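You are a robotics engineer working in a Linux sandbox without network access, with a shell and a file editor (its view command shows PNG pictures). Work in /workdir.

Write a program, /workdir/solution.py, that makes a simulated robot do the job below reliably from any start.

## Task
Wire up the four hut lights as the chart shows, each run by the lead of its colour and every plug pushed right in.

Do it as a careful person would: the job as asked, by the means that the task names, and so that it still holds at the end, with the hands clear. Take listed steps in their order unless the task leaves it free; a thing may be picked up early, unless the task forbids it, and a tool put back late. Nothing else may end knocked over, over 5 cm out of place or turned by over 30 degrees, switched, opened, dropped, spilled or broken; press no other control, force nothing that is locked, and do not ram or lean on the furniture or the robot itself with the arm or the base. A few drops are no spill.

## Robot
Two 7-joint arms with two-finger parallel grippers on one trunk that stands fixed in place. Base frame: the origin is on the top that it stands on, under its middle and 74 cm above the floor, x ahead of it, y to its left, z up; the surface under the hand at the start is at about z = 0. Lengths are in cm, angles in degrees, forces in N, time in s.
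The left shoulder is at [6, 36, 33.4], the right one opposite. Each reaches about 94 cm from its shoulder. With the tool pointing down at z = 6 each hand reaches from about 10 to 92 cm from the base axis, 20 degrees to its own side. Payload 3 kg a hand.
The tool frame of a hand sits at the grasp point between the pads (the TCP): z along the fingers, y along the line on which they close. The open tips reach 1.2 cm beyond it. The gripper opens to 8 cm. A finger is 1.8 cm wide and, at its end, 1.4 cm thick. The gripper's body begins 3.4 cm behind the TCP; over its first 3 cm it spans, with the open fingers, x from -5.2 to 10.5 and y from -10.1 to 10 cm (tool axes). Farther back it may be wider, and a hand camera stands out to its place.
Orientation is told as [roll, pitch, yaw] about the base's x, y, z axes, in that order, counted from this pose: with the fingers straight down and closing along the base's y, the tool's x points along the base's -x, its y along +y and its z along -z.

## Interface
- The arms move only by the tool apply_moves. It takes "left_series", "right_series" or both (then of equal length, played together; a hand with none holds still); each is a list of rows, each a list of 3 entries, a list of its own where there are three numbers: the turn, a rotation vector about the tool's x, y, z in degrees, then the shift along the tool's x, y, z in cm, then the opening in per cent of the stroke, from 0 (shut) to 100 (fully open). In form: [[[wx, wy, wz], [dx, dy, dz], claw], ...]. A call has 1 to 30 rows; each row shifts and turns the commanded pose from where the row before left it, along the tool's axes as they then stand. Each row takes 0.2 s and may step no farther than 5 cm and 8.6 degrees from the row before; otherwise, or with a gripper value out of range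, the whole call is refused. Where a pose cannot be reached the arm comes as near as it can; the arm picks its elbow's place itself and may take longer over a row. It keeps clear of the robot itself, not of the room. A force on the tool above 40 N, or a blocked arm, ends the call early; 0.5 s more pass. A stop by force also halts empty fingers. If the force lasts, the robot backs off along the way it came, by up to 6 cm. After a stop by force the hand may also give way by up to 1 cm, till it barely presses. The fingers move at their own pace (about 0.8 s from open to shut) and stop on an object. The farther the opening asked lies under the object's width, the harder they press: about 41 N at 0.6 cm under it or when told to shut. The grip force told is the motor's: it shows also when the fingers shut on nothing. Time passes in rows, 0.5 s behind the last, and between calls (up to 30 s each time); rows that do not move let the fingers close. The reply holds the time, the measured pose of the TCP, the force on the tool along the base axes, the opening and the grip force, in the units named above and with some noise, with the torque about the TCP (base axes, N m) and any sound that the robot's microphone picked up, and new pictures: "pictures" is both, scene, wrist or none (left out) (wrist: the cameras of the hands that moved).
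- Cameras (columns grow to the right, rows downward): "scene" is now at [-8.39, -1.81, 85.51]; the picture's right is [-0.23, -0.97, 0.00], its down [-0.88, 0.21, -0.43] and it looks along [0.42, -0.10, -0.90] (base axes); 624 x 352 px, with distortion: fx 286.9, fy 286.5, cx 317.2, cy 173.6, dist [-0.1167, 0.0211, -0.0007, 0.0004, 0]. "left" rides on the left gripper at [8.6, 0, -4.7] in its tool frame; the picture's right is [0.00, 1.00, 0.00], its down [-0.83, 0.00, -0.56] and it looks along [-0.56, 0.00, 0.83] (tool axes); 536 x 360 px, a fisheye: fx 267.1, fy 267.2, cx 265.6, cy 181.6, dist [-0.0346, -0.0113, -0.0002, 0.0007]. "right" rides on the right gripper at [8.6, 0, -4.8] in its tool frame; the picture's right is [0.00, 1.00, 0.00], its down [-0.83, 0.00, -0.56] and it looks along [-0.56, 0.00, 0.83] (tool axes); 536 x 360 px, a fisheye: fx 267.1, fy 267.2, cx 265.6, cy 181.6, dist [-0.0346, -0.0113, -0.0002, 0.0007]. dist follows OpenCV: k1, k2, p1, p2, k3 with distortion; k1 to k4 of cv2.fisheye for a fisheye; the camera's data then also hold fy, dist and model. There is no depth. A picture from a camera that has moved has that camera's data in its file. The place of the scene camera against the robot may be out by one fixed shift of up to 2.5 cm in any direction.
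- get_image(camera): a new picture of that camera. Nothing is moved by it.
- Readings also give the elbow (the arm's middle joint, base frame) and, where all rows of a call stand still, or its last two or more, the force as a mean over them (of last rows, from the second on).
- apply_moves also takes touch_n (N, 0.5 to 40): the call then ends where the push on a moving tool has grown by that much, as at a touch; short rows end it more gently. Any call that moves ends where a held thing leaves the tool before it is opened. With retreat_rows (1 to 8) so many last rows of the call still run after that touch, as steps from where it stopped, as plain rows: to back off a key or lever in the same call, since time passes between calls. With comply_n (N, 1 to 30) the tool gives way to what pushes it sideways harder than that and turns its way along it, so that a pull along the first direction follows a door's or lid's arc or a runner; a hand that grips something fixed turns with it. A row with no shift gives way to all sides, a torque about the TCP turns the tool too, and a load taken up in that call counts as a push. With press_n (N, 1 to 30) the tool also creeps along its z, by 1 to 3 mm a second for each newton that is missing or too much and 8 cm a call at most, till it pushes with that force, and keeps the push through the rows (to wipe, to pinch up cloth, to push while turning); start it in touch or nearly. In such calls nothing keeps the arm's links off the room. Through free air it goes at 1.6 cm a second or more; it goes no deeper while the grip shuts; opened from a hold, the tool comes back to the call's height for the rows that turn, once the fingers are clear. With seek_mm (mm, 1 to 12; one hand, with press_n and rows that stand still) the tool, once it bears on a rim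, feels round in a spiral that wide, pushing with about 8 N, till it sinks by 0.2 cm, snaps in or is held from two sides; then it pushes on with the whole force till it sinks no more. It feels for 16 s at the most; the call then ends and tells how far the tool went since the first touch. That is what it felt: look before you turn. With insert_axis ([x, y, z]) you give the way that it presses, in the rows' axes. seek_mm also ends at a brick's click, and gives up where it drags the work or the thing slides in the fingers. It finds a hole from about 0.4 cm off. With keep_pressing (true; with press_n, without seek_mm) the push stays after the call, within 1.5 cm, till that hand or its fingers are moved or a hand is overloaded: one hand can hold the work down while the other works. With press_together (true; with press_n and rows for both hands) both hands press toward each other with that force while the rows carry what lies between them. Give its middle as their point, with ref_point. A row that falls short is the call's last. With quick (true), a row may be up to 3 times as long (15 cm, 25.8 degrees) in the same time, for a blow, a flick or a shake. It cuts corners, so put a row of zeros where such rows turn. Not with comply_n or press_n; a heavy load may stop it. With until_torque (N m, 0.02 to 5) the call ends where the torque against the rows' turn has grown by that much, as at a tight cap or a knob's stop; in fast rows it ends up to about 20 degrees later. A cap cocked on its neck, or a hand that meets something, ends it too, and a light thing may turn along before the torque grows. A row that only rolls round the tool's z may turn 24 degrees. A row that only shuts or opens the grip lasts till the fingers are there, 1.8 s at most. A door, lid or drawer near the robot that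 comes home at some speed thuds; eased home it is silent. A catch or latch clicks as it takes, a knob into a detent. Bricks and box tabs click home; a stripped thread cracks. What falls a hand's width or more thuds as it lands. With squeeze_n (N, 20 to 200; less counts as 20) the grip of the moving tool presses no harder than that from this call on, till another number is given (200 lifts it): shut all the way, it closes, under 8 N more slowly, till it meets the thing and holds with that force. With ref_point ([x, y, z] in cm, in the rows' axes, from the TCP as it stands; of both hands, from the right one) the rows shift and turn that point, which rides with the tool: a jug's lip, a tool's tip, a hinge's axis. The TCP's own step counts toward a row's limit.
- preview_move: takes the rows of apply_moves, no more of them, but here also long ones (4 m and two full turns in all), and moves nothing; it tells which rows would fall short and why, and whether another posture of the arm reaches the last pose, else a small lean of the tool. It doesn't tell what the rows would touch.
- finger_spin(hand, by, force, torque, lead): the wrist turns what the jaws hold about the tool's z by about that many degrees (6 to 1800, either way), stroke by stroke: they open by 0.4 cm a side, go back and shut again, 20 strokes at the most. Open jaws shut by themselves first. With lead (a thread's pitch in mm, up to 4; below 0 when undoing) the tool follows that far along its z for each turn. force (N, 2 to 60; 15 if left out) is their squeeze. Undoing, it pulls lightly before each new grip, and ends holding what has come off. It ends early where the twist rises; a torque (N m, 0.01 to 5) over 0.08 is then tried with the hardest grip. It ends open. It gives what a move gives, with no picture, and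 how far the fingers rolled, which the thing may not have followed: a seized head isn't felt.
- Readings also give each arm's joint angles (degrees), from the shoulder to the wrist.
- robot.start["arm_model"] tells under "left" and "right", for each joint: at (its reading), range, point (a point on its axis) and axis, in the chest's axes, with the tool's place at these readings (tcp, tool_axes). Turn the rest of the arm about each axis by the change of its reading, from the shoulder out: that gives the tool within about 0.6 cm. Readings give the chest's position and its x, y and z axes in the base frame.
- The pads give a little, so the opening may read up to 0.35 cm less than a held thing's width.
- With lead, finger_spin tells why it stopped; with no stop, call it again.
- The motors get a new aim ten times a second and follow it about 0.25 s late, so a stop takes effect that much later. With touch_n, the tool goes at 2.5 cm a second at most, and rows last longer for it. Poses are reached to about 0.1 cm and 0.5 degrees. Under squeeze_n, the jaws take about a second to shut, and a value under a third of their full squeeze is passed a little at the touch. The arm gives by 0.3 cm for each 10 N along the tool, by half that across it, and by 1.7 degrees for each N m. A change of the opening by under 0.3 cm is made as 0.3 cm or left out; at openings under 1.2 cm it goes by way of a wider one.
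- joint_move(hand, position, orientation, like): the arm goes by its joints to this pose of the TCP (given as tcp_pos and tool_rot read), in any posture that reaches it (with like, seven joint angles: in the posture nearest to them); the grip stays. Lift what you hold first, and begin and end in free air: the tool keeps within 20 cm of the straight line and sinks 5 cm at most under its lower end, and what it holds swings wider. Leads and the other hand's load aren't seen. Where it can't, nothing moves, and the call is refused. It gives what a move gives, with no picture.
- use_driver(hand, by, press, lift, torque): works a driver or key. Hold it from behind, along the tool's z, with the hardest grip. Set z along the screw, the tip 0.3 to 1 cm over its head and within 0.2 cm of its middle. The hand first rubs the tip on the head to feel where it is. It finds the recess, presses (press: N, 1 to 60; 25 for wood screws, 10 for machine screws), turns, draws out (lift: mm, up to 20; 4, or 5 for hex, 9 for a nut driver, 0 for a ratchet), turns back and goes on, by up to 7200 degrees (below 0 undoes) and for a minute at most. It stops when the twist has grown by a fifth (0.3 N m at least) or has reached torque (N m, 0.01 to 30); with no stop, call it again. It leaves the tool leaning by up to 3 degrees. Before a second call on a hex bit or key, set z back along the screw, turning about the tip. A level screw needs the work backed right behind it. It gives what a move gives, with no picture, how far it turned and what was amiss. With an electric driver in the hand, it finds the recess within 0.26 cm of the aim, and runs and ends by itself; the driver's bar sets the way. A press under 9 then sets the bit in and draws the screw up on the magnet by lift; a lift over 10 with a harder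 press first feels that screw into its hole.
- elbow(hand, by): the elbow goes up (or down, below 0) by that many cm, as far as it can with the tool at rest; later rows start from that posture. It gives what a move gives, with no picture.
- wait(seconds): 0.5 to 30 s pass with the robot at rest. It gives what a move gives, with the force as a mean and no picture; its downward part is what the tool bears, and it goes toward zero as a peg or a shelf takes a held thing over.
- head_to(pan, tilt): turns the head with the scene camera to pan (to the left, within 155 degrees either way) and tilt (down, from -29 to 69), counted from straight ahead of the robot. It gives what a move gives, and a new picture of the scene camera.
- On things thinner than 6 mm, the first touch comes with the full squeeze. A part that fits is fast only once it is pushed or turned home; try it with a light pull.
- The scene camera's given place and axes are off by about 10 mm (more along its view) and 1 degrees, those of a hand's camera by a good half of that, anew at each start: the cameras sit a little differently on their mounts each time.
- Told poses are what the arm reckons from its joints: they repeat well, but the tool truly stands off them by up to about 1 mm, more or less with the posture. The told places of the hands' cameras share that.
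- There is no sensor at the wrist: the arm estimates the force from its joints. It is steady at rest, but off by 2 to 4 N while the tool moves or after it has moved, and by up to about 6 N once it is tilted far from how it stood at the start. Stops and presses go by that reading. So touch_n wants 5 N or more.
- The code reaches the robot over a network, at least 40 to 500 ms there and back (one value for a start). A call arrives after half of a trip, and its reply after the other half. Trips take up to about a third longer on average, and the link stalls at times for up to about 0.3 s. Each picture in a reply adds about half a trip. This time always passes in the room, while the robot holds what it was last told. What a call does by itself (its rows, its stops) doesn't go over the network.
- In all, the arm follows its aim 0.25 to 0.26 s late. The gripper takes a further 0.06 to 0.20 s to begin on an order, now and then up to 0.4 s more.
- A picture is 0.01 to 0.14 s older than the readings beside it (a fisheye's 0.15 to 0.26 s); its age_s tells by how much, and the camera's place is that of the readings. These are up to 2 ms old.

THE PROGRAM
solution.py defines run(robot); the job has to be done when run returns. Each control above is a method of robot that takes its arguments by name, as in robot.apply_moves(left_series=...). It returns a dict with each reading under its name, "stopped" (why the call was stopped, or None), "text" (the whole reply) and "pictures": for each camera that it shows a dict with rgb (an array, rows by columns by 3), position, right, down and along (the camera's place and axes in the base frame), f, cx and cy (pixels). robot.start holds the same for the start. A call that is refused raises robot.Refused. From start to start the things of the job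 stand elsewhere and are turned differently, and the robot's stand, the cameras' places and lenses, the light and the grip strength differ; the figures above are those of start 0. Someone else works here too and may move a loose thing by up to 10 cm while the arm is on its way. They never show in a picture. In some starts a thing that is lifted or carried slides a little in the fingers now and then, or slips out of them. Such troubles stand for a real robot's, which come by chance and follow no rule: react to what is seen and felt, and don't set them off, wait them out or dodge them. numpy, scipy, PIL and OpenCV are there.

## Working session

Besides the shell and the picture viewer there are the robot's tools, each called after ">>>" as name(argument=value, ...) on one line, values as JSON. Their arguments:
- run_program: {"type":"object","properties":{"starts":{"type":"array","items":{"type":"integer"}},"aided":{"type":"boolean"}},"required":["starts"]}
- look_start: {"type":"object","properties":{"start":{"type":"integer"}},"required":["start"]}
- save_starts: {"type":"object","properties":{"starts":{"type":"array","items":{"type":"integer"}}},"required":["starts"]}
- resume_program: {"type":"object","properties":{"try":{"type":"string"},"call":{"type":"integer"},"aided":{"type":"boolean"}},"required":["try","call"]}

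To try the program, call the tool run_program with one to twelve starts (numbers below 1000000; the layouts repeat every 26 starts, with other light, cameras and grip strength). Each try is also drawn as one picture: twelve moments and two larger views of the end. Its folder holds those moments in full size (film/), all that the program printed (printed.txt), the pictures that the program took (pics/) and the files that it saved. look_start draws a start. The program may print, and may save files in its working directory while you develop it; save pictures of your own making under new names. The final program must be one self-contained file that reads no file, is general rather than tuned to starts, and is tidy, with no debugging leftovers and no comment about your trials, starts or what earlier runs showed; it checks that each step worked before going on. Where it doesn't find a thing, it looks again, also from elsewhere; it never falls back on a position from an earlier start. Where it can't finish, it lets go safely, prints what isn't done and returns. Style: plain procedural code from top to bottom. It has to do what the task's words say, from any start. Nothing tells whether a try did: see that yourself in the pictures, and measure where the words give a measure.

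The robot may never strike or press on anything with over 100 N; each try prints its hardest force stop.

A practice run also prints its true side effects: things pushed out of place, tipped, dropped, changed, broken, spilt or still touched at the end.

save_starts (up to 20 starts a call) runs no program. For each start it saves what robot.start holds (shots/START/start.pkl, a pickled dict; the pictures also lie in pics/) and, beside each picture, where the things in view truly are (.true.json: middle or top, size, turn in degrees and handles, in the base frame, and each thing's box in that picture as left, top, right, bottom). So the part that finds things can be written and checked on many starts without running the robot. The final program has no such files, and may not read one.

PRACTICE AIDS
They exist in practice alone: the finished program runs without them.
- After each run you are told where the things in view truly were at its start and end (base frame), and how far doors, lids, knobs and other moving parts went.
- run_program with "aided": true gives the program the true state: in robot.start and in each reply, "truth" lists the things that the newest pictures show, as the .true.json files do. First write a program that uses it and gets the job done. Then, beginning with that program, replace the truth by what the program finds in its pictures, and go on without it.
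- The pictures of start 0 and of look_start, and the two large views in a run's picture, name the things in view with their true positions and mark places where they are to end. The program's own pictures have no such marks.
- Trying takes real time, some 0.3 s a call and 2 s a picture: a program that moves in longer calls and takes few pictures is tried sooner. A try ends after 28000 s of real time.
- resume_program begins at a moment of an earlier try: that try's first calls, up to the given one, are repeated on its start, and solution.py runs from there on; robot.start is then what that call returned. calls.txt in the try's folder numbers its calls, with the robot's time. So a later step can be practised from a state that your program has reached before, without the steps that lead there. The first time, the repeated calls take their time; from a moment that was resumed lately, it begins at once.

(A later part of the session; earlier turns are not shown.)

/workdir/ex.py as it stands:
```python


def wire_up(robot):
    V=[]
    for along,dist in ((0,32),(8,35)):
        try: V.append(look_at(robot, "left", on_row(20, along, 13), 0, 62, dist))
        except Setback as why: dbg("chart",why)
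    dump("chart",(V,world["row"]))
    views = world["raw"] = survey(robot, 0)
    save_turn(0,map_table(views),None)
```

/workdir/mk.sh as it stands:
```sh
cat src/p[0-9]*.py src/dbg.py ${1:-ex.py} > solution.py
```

>>> run_program(starts=[114,126,129,128,113,107,122,123])

```text
start 114: the program ran to its end; ended at 106 s after 82 calls; force stops 0; side effects: none; picture: runs/018_start114/film.png
truly, at the start (base frame, cm): black lead middle [27.4, -16.8, 0.3]; black plug middle [26.4, 9.9, 0.7], turned 2.0 degrees; black plug middle [28.6, -43.4, 0.7], turned -177.0 degrees; yellow lead middle [33.4, -16.4, 0.3]; yellow plug middle [33.0, 10.2, 0.7], turned -15.0 degrees; yellow plug middle [33.8, -43.0, 0.7], turned -134.0 degrees; blue lead middle [30.0, -4.5, 0.3]; blue plug middle [28.6, 22.1, 0.7], turned -14.0 degrees; blue plug middle [31.2, -31.1, 0.7], turned -52.0 degrees; red lead middle [23.8, -4.9, 0.3]; red plug middle [24.4, 21.7, 0.7], turned -9.0 degrees; red plug middle [23.3, -31.5, 0.7], turned -11.0 degrees; green lead middle [20.0, -17.9, 0.3]; green plug middle [16.2, 8.5, 0.7], turned 3.0 degrees; green plug middle [23.8, -44.3, 0.7], turned -166.0 degrees; wiring chart middle [62.6, -23.6, 13.3], turned -88.0 degrees
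truly, at the end (base frame, cm): black lead middle [27.4, -16.8, 0.3]; black plug middle [26.4, 9.9, 0.7], turned 2.0 degrees; black plug middle [28.6, -43.4, 0.7], turned -177.0 degrees; yellow lead middle [33.4, -16.4, 0.3]; yellow plug middle [33.0, 10.2, 0.7], turned -15.0 degrees; yellow plug middle [33.8, -43.0, 0.7], turned -134.0 degrees; blue lead middle [30.0, -4.5, 0.3]; blue plug middle [28.6, 22.1, 0.7], turned -14.0 degrees; blue plug middle [31.2, -31.1, 0.7], turned -52.0 degrees; red lead middle [23.8, -4.9, 0.3]; red plug middle [24.4, 21.7, 0.7], turned -9.0 degrees; red plug middle [23.3, -31.5, 0.7], turned -11.0 degrees; green lead middle [20.0, -17.9, 0.3]; green plug middle [16.2, 8.5, 0.7], turned 3.0 degrees; green plug middle [23.8, -44.3, 0.7], turned -166.0 degrees
Not done: no plug is in red hut, yellow hut, cells, IN, 1, 2, 3, 4, green hut, blue hut.

start 126: the program ran to its end; ended at 112 s after 81 calls; force stops 0; side effects: none; picture: runs/018_start126/film.png
truly, at the start (base frame, cm): black lead middle [36.9, -12.8, 0.3]; black plug middle [36.7, 13.7, 0.7], turned -1.0 degrees; black plug middle [36.8, -39.2, 0.7], turned -171.0 degrees; yellow lead middle [37.3, -30.1, 0.3]; yellow plug middle [34.2, -3.7, 0.7], turned 0.0 degrees; yellow plug middle [41.1, -56.4, 0.7], turned -168.0 degrees; blue lead middle [32.3, -6.6, 0.3]; blue plug middle [32.7, 20.0, 0.7], turned -24.0 degrees; blue plug middle [31.7, -33.3, 0.7], turned -39.0 degrees; red lead middle [28.7, -8.4, 0.3]; red plug middle [28.7, 18.2, 0.7], turned -8.0 degrees; red plug middle [28.8, -35.0, 0.7], turned -10.0 degrees; green lead middle [20.8, -18.5, 0.3]; green plug middle [18.3, 8.1, 0.7], turned 0.0 degrees; green plug middle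 [23.4, -45.0, 0.7], turned -168.0 degrees; wiring chart middle [62.2, -3.7, 13.3], turned -91.0 degrees
truly, at the end (base frame, cm): black lead middle [36.9, -12.8, 0.3]; black plug middle [36.7, 13.7, 0.7], turned -1.0 degrees; black plug middle [36.8, -39.2, 0.7], turned -171.0 degrees; yellow lead middle [37.3, -30.1, 0.3]; yellow plug middle [34.2, -3.7, 0.7], turned 0.0 degrees; yellow plug middle [41.1, -56.4, 0.7], turned -168.0 degrees; blue lead middle [32.3, -6.6, 0.3]; blue plug middle [32.7, 20.0, 0.7], turned -24.0 degrees; blue plug middle [31.7, -33.3, 0.7], turned -39.0 degrees; red lead middle [28.7, -8.4, 0.3]; red plug middle [28.7, 18.2, 0.7], turned -8.0 degrees; red plug middle [28.8, -35.0, 0.7], turned -10.0 degrees; green lead middle [20.8, -18.5, 0.3]; green plug middle [18.3, 8.1, 0.7], turned 0.0 degrees; green plug middle [23.4, -45.0, 0.7], turned -168.0 degrees
Not done: no plug is in red hut, yellow hut, cells, IN, 1, 2, 3, 4, green hut, blue hut.

start 129: the program ran to its end; ended at 105 s after 85 calls; force stops 0; side effects: none; picture: runs/018_start129/film.png
truly, at the start (base frame, cm): black lead middle [21.3, -12.9, 0.3]; black plug middle [21.2, 13.7, 0.7], turned 0.0 degrees; black plug middle [21.6, -39.5, 0.7], turned -179.0 degrees; yellow lead middle [27.7, -10.8, 0.3]; yellow plug middle [27.3, 15.6, 0.7], turned 173.0 degrees; yellow plug middle [28.0, -37.3, 0.7], turned 1.0 degrees; blue lead middle [28.9, 1.4, 0.3]; blue plug middle [31.8, 27.4, 0.7], turned -2.0 degrees; blue plug middle [24.4, -24.4, 0.7], turned -179.0 degrees; red lead middle [28.6, 2.6, 0.4]; red plug middle [23.3, 27.6, 0.7], turned -177.0 degrees; red plug middle [30.8, -21.7, 0.7], turned -23.0 degrees; green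 lead middle [15.6, -5.1, 0.3]; green plug middle [14.3, 21.5, 0.7], turned -3.0 degrees; green plug middle [17.0, -31.7, 0.7], turned -171.0 degrees; wiring chart middle [55.2, -3.4, 13.3], turned -88.0 degrees
truly, at the end (base frame, cm): black lead middle [21.3, -12.9, 0.3]; black plug middle [21.2, 13.7, 0.7], turned 0.0 degrees; black plug middle [21.6, -39.5, 0.7], turned -179.0 degrees; yellow lead middle [27.7, -10.8, 0.3]; yellow plug middle [27.3, 15.6, 0.7], turned 173.0 degrees; yellow plug middle [28.0, -37.3, 0.7], turned 1.0 degrees; blue lead middle [28.9, 1.4, 0.3]; blue plug middle [31.8, 27.4, 0.7], turned -2.0 degrees; blue plug middle [24.4, -24.4, 0.7], turned -179.0 degrees; red lead middle [28.6, 2.6, 0.4]; red plug middle [23.3, 27.6, 0.7], turned -177.0 degrees; red plug middle [30.8, -21.7, 0.7], turned -23.0 degrees; green lead middle [15.6, -5.1, 0.3]; green plug middle [14.3, 21.5, 0.7], turned -3.0 degrees; green plug middle [17.0, -31.7, 0.7], turned -171.0 degrees
Not done: no plug is in red hut, yellow hut, cells, IN, 1, 2, 3, 4, green hut, blue hut.

start 128: the program ran to its end; ended at 111 s after 78 calls; force stops 0; side effects: none; picture: runs/018_start128/film.png
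truly, at the start (base frame, cm): black lead middle [36.4, -9.9, 0.3]; black plug middle [36.5, 16.7, 0.7], turned -1.0 degrees; black plug middle [36.5, -36.6, 0.7], turned -179.0 degrees; yellow lead middle [30.7, -19.1, 0.3]; yellow plug middle [34.7, 7.3, 0.7], turned -20.0 degrees; yellow plug middle [26.7, -45.4, 0.7], turned -156.0 degrees; blue lead middle [30.3, -2.9, 0.4]; blue plug middle [29.9, 22.9, 0.7], turned 161.0 degrees; blue plug middle [33.1, -29.0, 0.7], turned 15.0 degrees; red lead middle [28.9, -0.9, 0.3]; red plug middle [34.7, 24.9, 0.7], turned -11.0 degrees; red plug middle [20.0, -25.7, 0.7], turned 126.0 degrees; green lead middle [23.3, -12.6, 0.3]; green plug middle [21.4, 14.0, 0.7], turned -1.0 degrees; green plug middle [25.5, -39.1, 0.7], turned -170.0 degrees; wiring chart middle [60.6, -22.9, 13.3], turned -86.0 degrees
truly, at the end (base frame, cm): black lead middle [36.4, -9.9, 0.3]; black plug middle [36.5, 16.7, 0.7], turned -1.0 degrees; black plug middle [36.5, -36.6, 0.7], turned -179.0 degrees; yellow lead middle [30.7, -19.1, 0.3]; yellow plug middle [34.7, 7.3, 0.7], turned -20.0 degrees; yellow plug middle [26.7, -45.4, 0.7], turned -156.0 degrees; blue lead middle [30.3, -2.9, 0.4]; blue plug middle [29.9, 22.9, 0.7], turned 161.0 degrees; blue plug middle [33.1, -29.0, 0.7], turned 15.0 degrees; red lead middle [28.9, -0.9, 0.3]; red plug middle [34.7, 24.9, 0.7], turned -11.0 degrees; red plug middle [20.0, -25.7, 0.7], turned 126.0 degrees; green lead middle [23.3, -12.6, 0.3]; green plug middle [21.4, 14.0, 0.7], turned -1.0 degrees; green plug middle [25.5, -39.1, 0.7], turned -170.0 degrees
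Not done: no plug is in red hut, yellow hut, cells, IN, 1, 2, 3, 4, green hut, blue hut.

start 113: the program ran to its end; ended at 98 s after 77 calls; force stops 0; side effects: none; picture: runs/018_start113/film.png
truly, at the start (base frame, cm): black lead middle [23.7, -12.3, 0.3]; black plug middle [23.2, 14.3, 0.7], turned 0.0 degrees; black plug middle [24.3, -39.0, 0.7], turned -178.0 degrees; yellow lead middle [30.0, -19.9, 0.3]; yellow plug middle [30.1, 6.6, 0.7], turned -1.0 degrees; yellow plug middle [30.0, -46.4, 0.7], turned -179.0 degrees; blue lead middle [30.1, -2.6, 0.3]; blue plug middle [28.5, 24.0, 0.7], turned -176.0 degrees; blue plug middle [31.4, -29.1, 0.7], turned -1.0 degrees; red lead middle [19.3, 6.3, 0.3]; red plug middle [19.3, 32.9, 0.7], turned -8.0 degrees; red plug middle [19.3, -20.3, 0.7], turned -10.0 degrees; green lead middle [18.2, -17.7, 0.3]; green plug middle [17.5, 8.9, 0.7], turned -4.0 degrees; green plug middle [18.9, -44.3, 0.7], turned -172.0 degrees; wiring chart middle [54.2, -6.9, 13.3], turned -87.0 degrees
truly, at the end (base frame, cm): black lead middle [23.7, -12.3, 0.3]; black plug middle [23.2, 14.3, 0.7], turned 0.0 degrees; black plug middle [24.3, -39.0, 0.7], turned -178.0 degrees; yellow lead middle [30.0, -19.9, 0.3]; yellow plug middle [30.1, 6.6, 0.7], turned -1.0 degrees; yellow plug middle [30.0, -46.4, 0.7], turned -179.0 degrees; blue lead middle [30.1, -2.6, 0.3]; blue plug middle [28.5, 24.0, 0.7], turned -176.0 degrees; blue plug middle [31.4, -29.1, 0.7], turned -1.0 degrees; red lead middle [19.3, 6.3, 0.3]; red plug middle [19.3, 32.9, 0.7], turned -8.0 degrees; red plug middle [19.3, -20.3, 0.7], turned -10.0 degrees; green lead middle [18.2, -17.7, 0.3]; green plug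 middle [17.5, 8.9, 0.7], turned -4.0 degrees
Not done: no plug is in red hut, yellow hut, cells, IN, 1, 2, 3, 4, green hut, blue hut.

start 107: the program ran to its end; ended at 116 s after 79 calls; force stops 1, the hardest at 40 N; side effects: none; picture: runs/018_start107/film.png
truly, at the start (base frame, cm): black lead middle [29.5, -13.7, 0.7]; black plug middle [26.2, 12.5, 0.7], turned -174.0 degrees; black plug middle [28.4, -39.9, 0.7], turned -7.0 degrees; yellow lead middle [30.5, -18.1, 0.3]; yellow plug middle [32.2, 7.6, 0.7], turned 8.0 degrees; yellow plug middle [25.7, -43.7, 0.7], turned -178.0 degrees; blue lead middle [37.3, -14.8, 0.3]; blue plug middle [37.2, 11.8, 0.7], turned -18.0 degrees; blue plug middle [37.3, -41.4, 0.7], turned -47.0 degrees; red lead middle [25.1, 2.2, 0.3]; red plug middle [25.3, 28.9, 0.7], turned -10.0 degrees; red plug middle [25.0, -24.4, 0.7], turned -10.0 degrees; green lead middle [29.7, -10.2, 0.3]; green plug middle [28.6, 16.4, 0.7], turned 1.0 degrees; green plug middle [30.1, -36.8, 0.7], turned 179.0 degrees; wiring chart middle [59.1, -5.9, 13.3], turned -88.0 degrees
truly, at the end (base frame, cm): black lead middle [29.5, -13.7, 0.7]; black plug middle [26.2, 12.5, 0.7], turned -174.0 degrees; black plug middle [28.4, -39.9, 0.7], turned -7.0 degrees; yellow lead middle [30.5, -18.1, 0.3]; yellow plug middle [32.2, 7.6, 0.7], turned 8.0 degrees; yellow plug middle [25.7, -43.7, 0.7], turned -178.0 degrees; blue lead middle [37.3, -14.8, 0.3]; blue plug middle [37.2, 11.8, 0.7], turned -18.0 degrees; blue plug middle [37.3, -41.4, 0.7], turned -47.0 degrees; red lead middle [25.1, 2.2, 0.3]; red plug middle [25.3, 28.9, 0.7], turned -10.0 degrees; red plug middle [25.0, -24.4, 0.7],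 turned -10.0 degrees; green lead middle [29.7, -10.2, 0.3]; green plug middle [28.6, 16.4, 0.7], turned 1.0 degrees; green plug middle [30.1, -36.8, 0.7], turned 179.0 degrees
Not done: no plug is in red hut, yellow hut, cells, IN, 1, 2, 3, 4, green hut, blue hut.

start 122: the program ran to its end; ended at 125 s after 84 calls; force stops 0; side effects: none; picture: runs/018_start122/film.png
truly, at the start (base frame, cm): black lead middle [34.5, -24.7, 0.3]; black plug middle [35.8, 1.8, 0.7], turned 4.0 degrees; black plug middle [33.5, -51.3, 0.7], turned 178.0 degrees; yellow lead middle [30.3, -17.2, 0.4]; yellow plug middle [32.4, 9.2, 0.7], turned -4.0 degrees; yellow plug middle [28.8, -43.6, 0.7], turned -180.0 degrees; blue lead middle [30.8, -11.0, 0.4]; blue plug middle [31.4, 15.6, 0.7], turned 173.0 degrees; blue plug middle [29.8, -37.5, 0.7], turned -3.0 degrees; red lead middle [31.8, 2.0, 0.3]; red plug middle [28.9, 28.4, 0.7], turned -163.0 degrees; red plug middle [35.8, -24.4, 0.7], turned 39.0 degrees; green lead middle [20.5, -24.5, 0.3]; green plug middle [19.7, 2.2, 0.7], turned -4.0 degrees; green plug middle [21.5, -51.1, 0.7], turned -172.0 degrees; wiring chart middle [60.9, -20.2, 13.3], turned -96.0 degrees
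truly, at the end (base frame, cm): black lead middle [34.5, -24.7, 0.3]; black plug middle [35.8, 1.8, 0.7], turned 4.0 degrees; black plug middle [33.5, -51.3, 0.7], turned 178.0 degrees; yellow lead middle [30.3, -17.2, 0.4]; yellow plug middle [32.4, 9.2, 0.7], turned -4.0 degrees; yellow plug middle [28.8, -43.6, 0.7], turned -180.0 degrees; blue lead middle [30.8, -11.0, 0.4]; blue plug middle [31.4, 15.6, 0.7], turned 173.0 degrees; blue plug middle [29.8, -37.5, 0.7], turned -3.0 degrees; red lead middle [31.8, 2.0, 0.3]; red plug middle [28.9, 28.4, 0.7], turned -163.0 degrees; red plug middle [35.8, -24.4, 0.7], turned 39.0 degrees; green lead middle [20.5, -24.5, 0.3]; green plug middle [19.7, 2.2, 0.7], turned -4.0 degrees; green plug middle [21.5, -51.1, 0.7], turned -172.0 degrees
Not done: no plug is in red hut, yellow hut, cells, IN, 1, 2, 3, 4, green hut, blue hut.

start 123: the program ran to its end; ended at 142 s after 83 calls; force stops 0; side effects: none; picture: runs/018_start123/film.png
truly, at the start (base frame, cm): black lead middle [26.4, -16.9, 0.3]; black plug middle [27.2, 9.7, 0.7], turned -2.0 degrees; black plug middle [25.8, -43.5, 0.7], turned 179.0 degrees; yellow lead middle [35.7, -17.8, 0.3]; yellow plug middle [34.9, 8.8, 0.7], turned -15.0 degrees; yellow plug middle [36.6, -44.4, 0.7], turned -123.0 degrees; blue lead middle [29.6, -1.8, 0.3]; blue plug middle [29.5, 24.8, 0.7], turned -21.0 degrees; blue plug middle [29.6, -28.4, 0.7], turned -50.0 degrees; red lead middle [20.5, -3.1, 0.3]; red plug middle [17.2, 23.1, 0.7], turned -176.0 degrees; red plug middle [24.5, -29.2, 0.7], turned 5.0 degrees; green lead middle [20.2, -12.4, 0.3]; green plug middle [22.7, 14.0, 0.7], turned -1.0 degrees; green plug middle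 [18.1, -38.8, 0.7], turned 176.0 degrees; wiring chart middle [60.7, -11.1, 13.3], turned -97.0 degrees
truly, at the end (base frame, cm): black lead middle [26.4, -16.9, 0.3]; black plug middle [27.2, 9.7, 0.7], turned -2.0 degrees; black plug middle [25.8, -43.5, 0.7], turned 179.0 degrees; yellow lead middle [35.7, -17.8, 0.3]; yellow plug middle [34.9, 8.8, 0.7], turned -15.0 degrees; yellow plug middle [36.6, -44.4, 0.7], turned -123.0 degrees; blue lead middle [29.6, -1.8, 0.3]; blue plug middle [29.5, 24.8, 0.7], turned -21.0 degrees; blue plug middle [29.6, -28.4, 0.7], turned -50.0 degrees; red lead middle [20.5, -3.1, 0.3]; red plug middle [17.2, 23.1, 0.7], turned -176.0 degrees; red plug middle [24.5, -29.2, 0.7], turned 5.0 degrees; green lead middle [20.2, -12.4, 0.3]; green plug middle [22.7, 14.0, 0.7], turned -1.0 degrees; green plug middle [18.1, -38.8, 0.7], turned 176.0 degrees
Not done: no plug is in red hut, yellow hut, cells, IN, 1, 2, 3, 4, green hut, blue hut.
```

```bash
cd /workdir && : > ex.py && sh mk.sh && for r in runs/018*; do echo $r; cut -c1-220 $r/log.txt | sed 's/  */ /g'; done
```

```text
runs/018_start107
4 stop left stopped in row 3 (left hand): the force on the tool passed its limit at 40 N (the readings are from after the stop); the commanded pose is now the mea
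80 mount [ 0.5 -0.03 -0.16 -0.08 -0.28 -0.08] 749 0.17
80 mount [-0.71 -0.16 0.44 1.06 -0.13 0.05] 1459 0.21
80 row [ 39.44 -13.47 0. ] 0.07 [0.36 0.5 0.5 0.5 0.5 0.5 0.5 0.5 0.25 0.13] [0.02 0.02 0.03 0. 0.02 0.01 0.02 0.05 0.03 0.02]
runs/018_start113
65 mount [ 0.24 1.1 -0.31 -0.11 0.24 -0.08] 939 0.17
65 mount [ 0.04 -0.87 0.06 0.09 0.12 0.18] 1477 0.2
65 row [34.45 -8.47 0. ] 0.02 [0.14 0.29 0.2 0.5 0.5 0.5 0.5 0.5 0.15 0.07] [0.01 0.02 0.01 0.01 0.01 0. 0.01 0.02 0.01 0.11]
runs/018_start114
65 mount [ 0.14 0.07 0.07 -0.33 -0.06 0.15] 987 0.18
65 mount [-0.33 -0.26 -0.01 0.6 0.24 -0.04] 940 0.2
65 row [ 39.52 -13.48 0. ] 0.26 [0.25 0.5 0.24 0.5 0.5 0.5 0.5 0.5 0.07 0.01] [0.09 0.05 0.06 0.05 0.03 0.01 0.05 0.09 0.22 0.55]
runs/018_start122
79 mount [ 0.66 -0.11 -0.37 0.18 0.53 -0.28] 1052 0.19
79 mount [-0.53 0.11 -0.34 0.56 -0.73 -0.17] 1608 0.19
79 row [ 39.48 -13.5 0. ] 0.0 [0.32 0.5 0.25 0.5 0.5 0.5 0.5 0.5 0.1 0.16] [0.01 0.02 0.03 0.01 0. 0.01 0.01 0.02 0.05 0.09]
runs/018_start123
88 mount [ 0.4 0.19 -0.36 -0.38 -0.03 0.45] 814 0.16
88 mount [-0.06 0.23 -0.51 0.42 -0.1 0.06] 1327 0.18
88 row [39.44 -8.45 0. ] -0.03 [0.36 0.5 0.32 0.5 0.5 0.5 0.5 0.5 0.14 0.07] [0.01 0.01 0.03 0.02 0.02 0.01 0.01 0.02 0.07 0.14]
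runs/018_start126
69 mount [ 0.25 0.4 0.58 0.31 0.16 -0.21] 957 0.17
69 mount [-0.07 0.23 -0.43 -0.02 -0.39 -0.31] 1289 0.14
69 row [ 39.53 -13.44 0. ] -0.02 [0.3 0.5 0.3 0.5 0.5 0.5 0.5 0.5 0.14 0.14] [0.03 0.02 0.02 0.04 0.01 0.01 0.02 0.02 0.04 0.07]
runs/018_start128
75 mount [ 0.23 0.31 -1.55 0.41 0.23 0.12] 976 0.19
75 mount [ 0.6 -0.21 -0.56 0.53 0.23 -0.31] 1442 0.16
75 row [ 39.42 -13.49 0. ] 0.15 [0.27 0.47 0.26 0.5 0.5 0.5 0.5 0.5 0.12 0.11] [0.05 0. 0.01 0.03 0.02 0.01 0.01 0.01 0.03 0.03]
runs/018_start129
64 mount [ 0.49 0.48 -0.56 0.01 0.03 -0.04] 1097 0.18
64 mount [-0.08 0.12 1.76 0.04 -0.49 -0.47] 1513 0.21
64 row [34.43 -8.54 0. ] 0.14 [0.18 0.5 0.37 0.5 0.5 0.5 0.5 0.5 0.1 0.09] [0.05 0.02 0. 0. 0.01 0.01 0.01 0.01 0.05 0.04]
```

View /workdir/runs/018_start107/film.png

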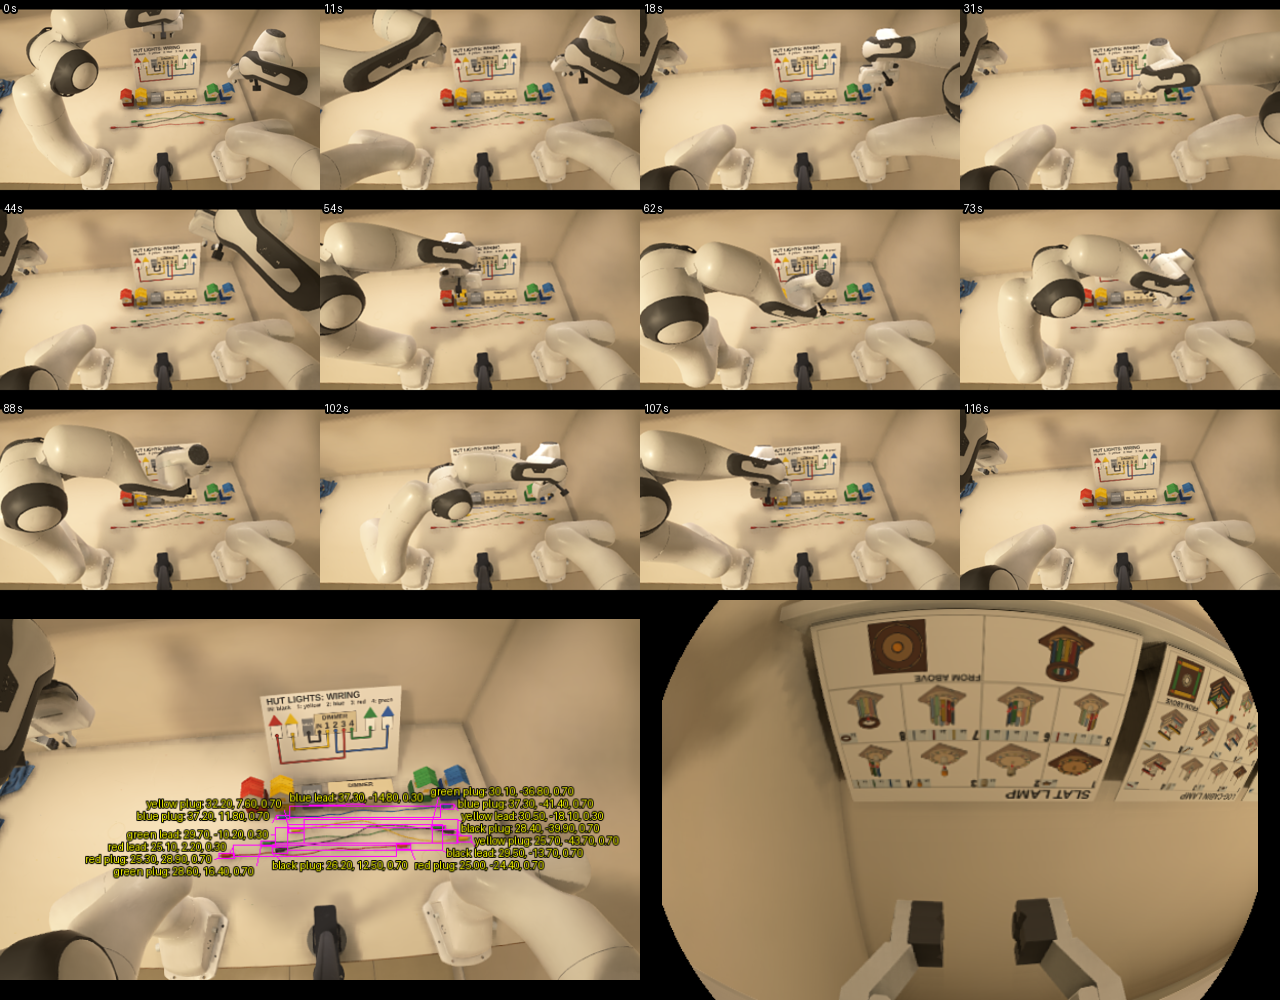

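```bash
cd /workdir; ls; wc -l src/*.py; cat runs/018_start107/calls.txt | head -30
```

```text
ba.py
bk.py
bk2.py
cam.py
cf.py
dry.py
e0_left.npy
e0_right.npy
ed.py
ex.py
ex_ins.py
fake.py
feas.py
feas2.py
feas3.py
huts.py
ik.py
kin.py
lay.py
lay2.py
ld.py
lg.sh
lib0.py
mk.sh
mont.py
nc.py
ov.py
pics
pm.py
pt.py
pt2.py
raw.py
rf.py
rf2.py
runs
sc.py
sc2.py
sd.py
sd2.py
shots
show.py
solution.py
src
src_013
src_015
src_016
src_old
start0
sy.sh
syn.py
t1.py
t2.py
t3.py
t4.py
t5.py
t6.py
t7.py
t8.py
t9.py
tm.sh
v
vis.py
   34 src/dbg.py
   57 src/p0_head.py
  345 src/p1_kin.py
  115 src/p2_move.py
  114 src/p3_see.py
  103 src/p4_row.py
  211 src/p5_leads.py
  333 src/p6_choose.py
  295 src/p7_act.py
 1607 total
1 1.3 s apply_moves
2 2.3 s apply_moves
3 3.6 s apply_moves
4 5.3 s apply_moves
5 6.5 s apply_moves
6 7.5 s apply_moves
7 9.6 s joint_move
8 11.4 s joint_move
9 13.6 s joint_move
10 14.8 s joint_move
11 16.1 s joint_move
12 17.5 s joint_move
13 18.8 s wait
14 19.1 s get_image
15 20.8 s joint_move
16 22.1 s wait
17 22.4 s get_image
18 24.5 s joint_move
19 25.8 s wait
20 26.2 s get_image
21 27.8 s joint_move
22 29.2 s wait
23 29.5 s get_image
24 31.4 s joint_move
25 32.7 s wait
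26 33.0 s get_image
27 34.6 s joint_move
28 35.9 s wait
29 36.2 s get_image
30 39.1 s joint_move
```

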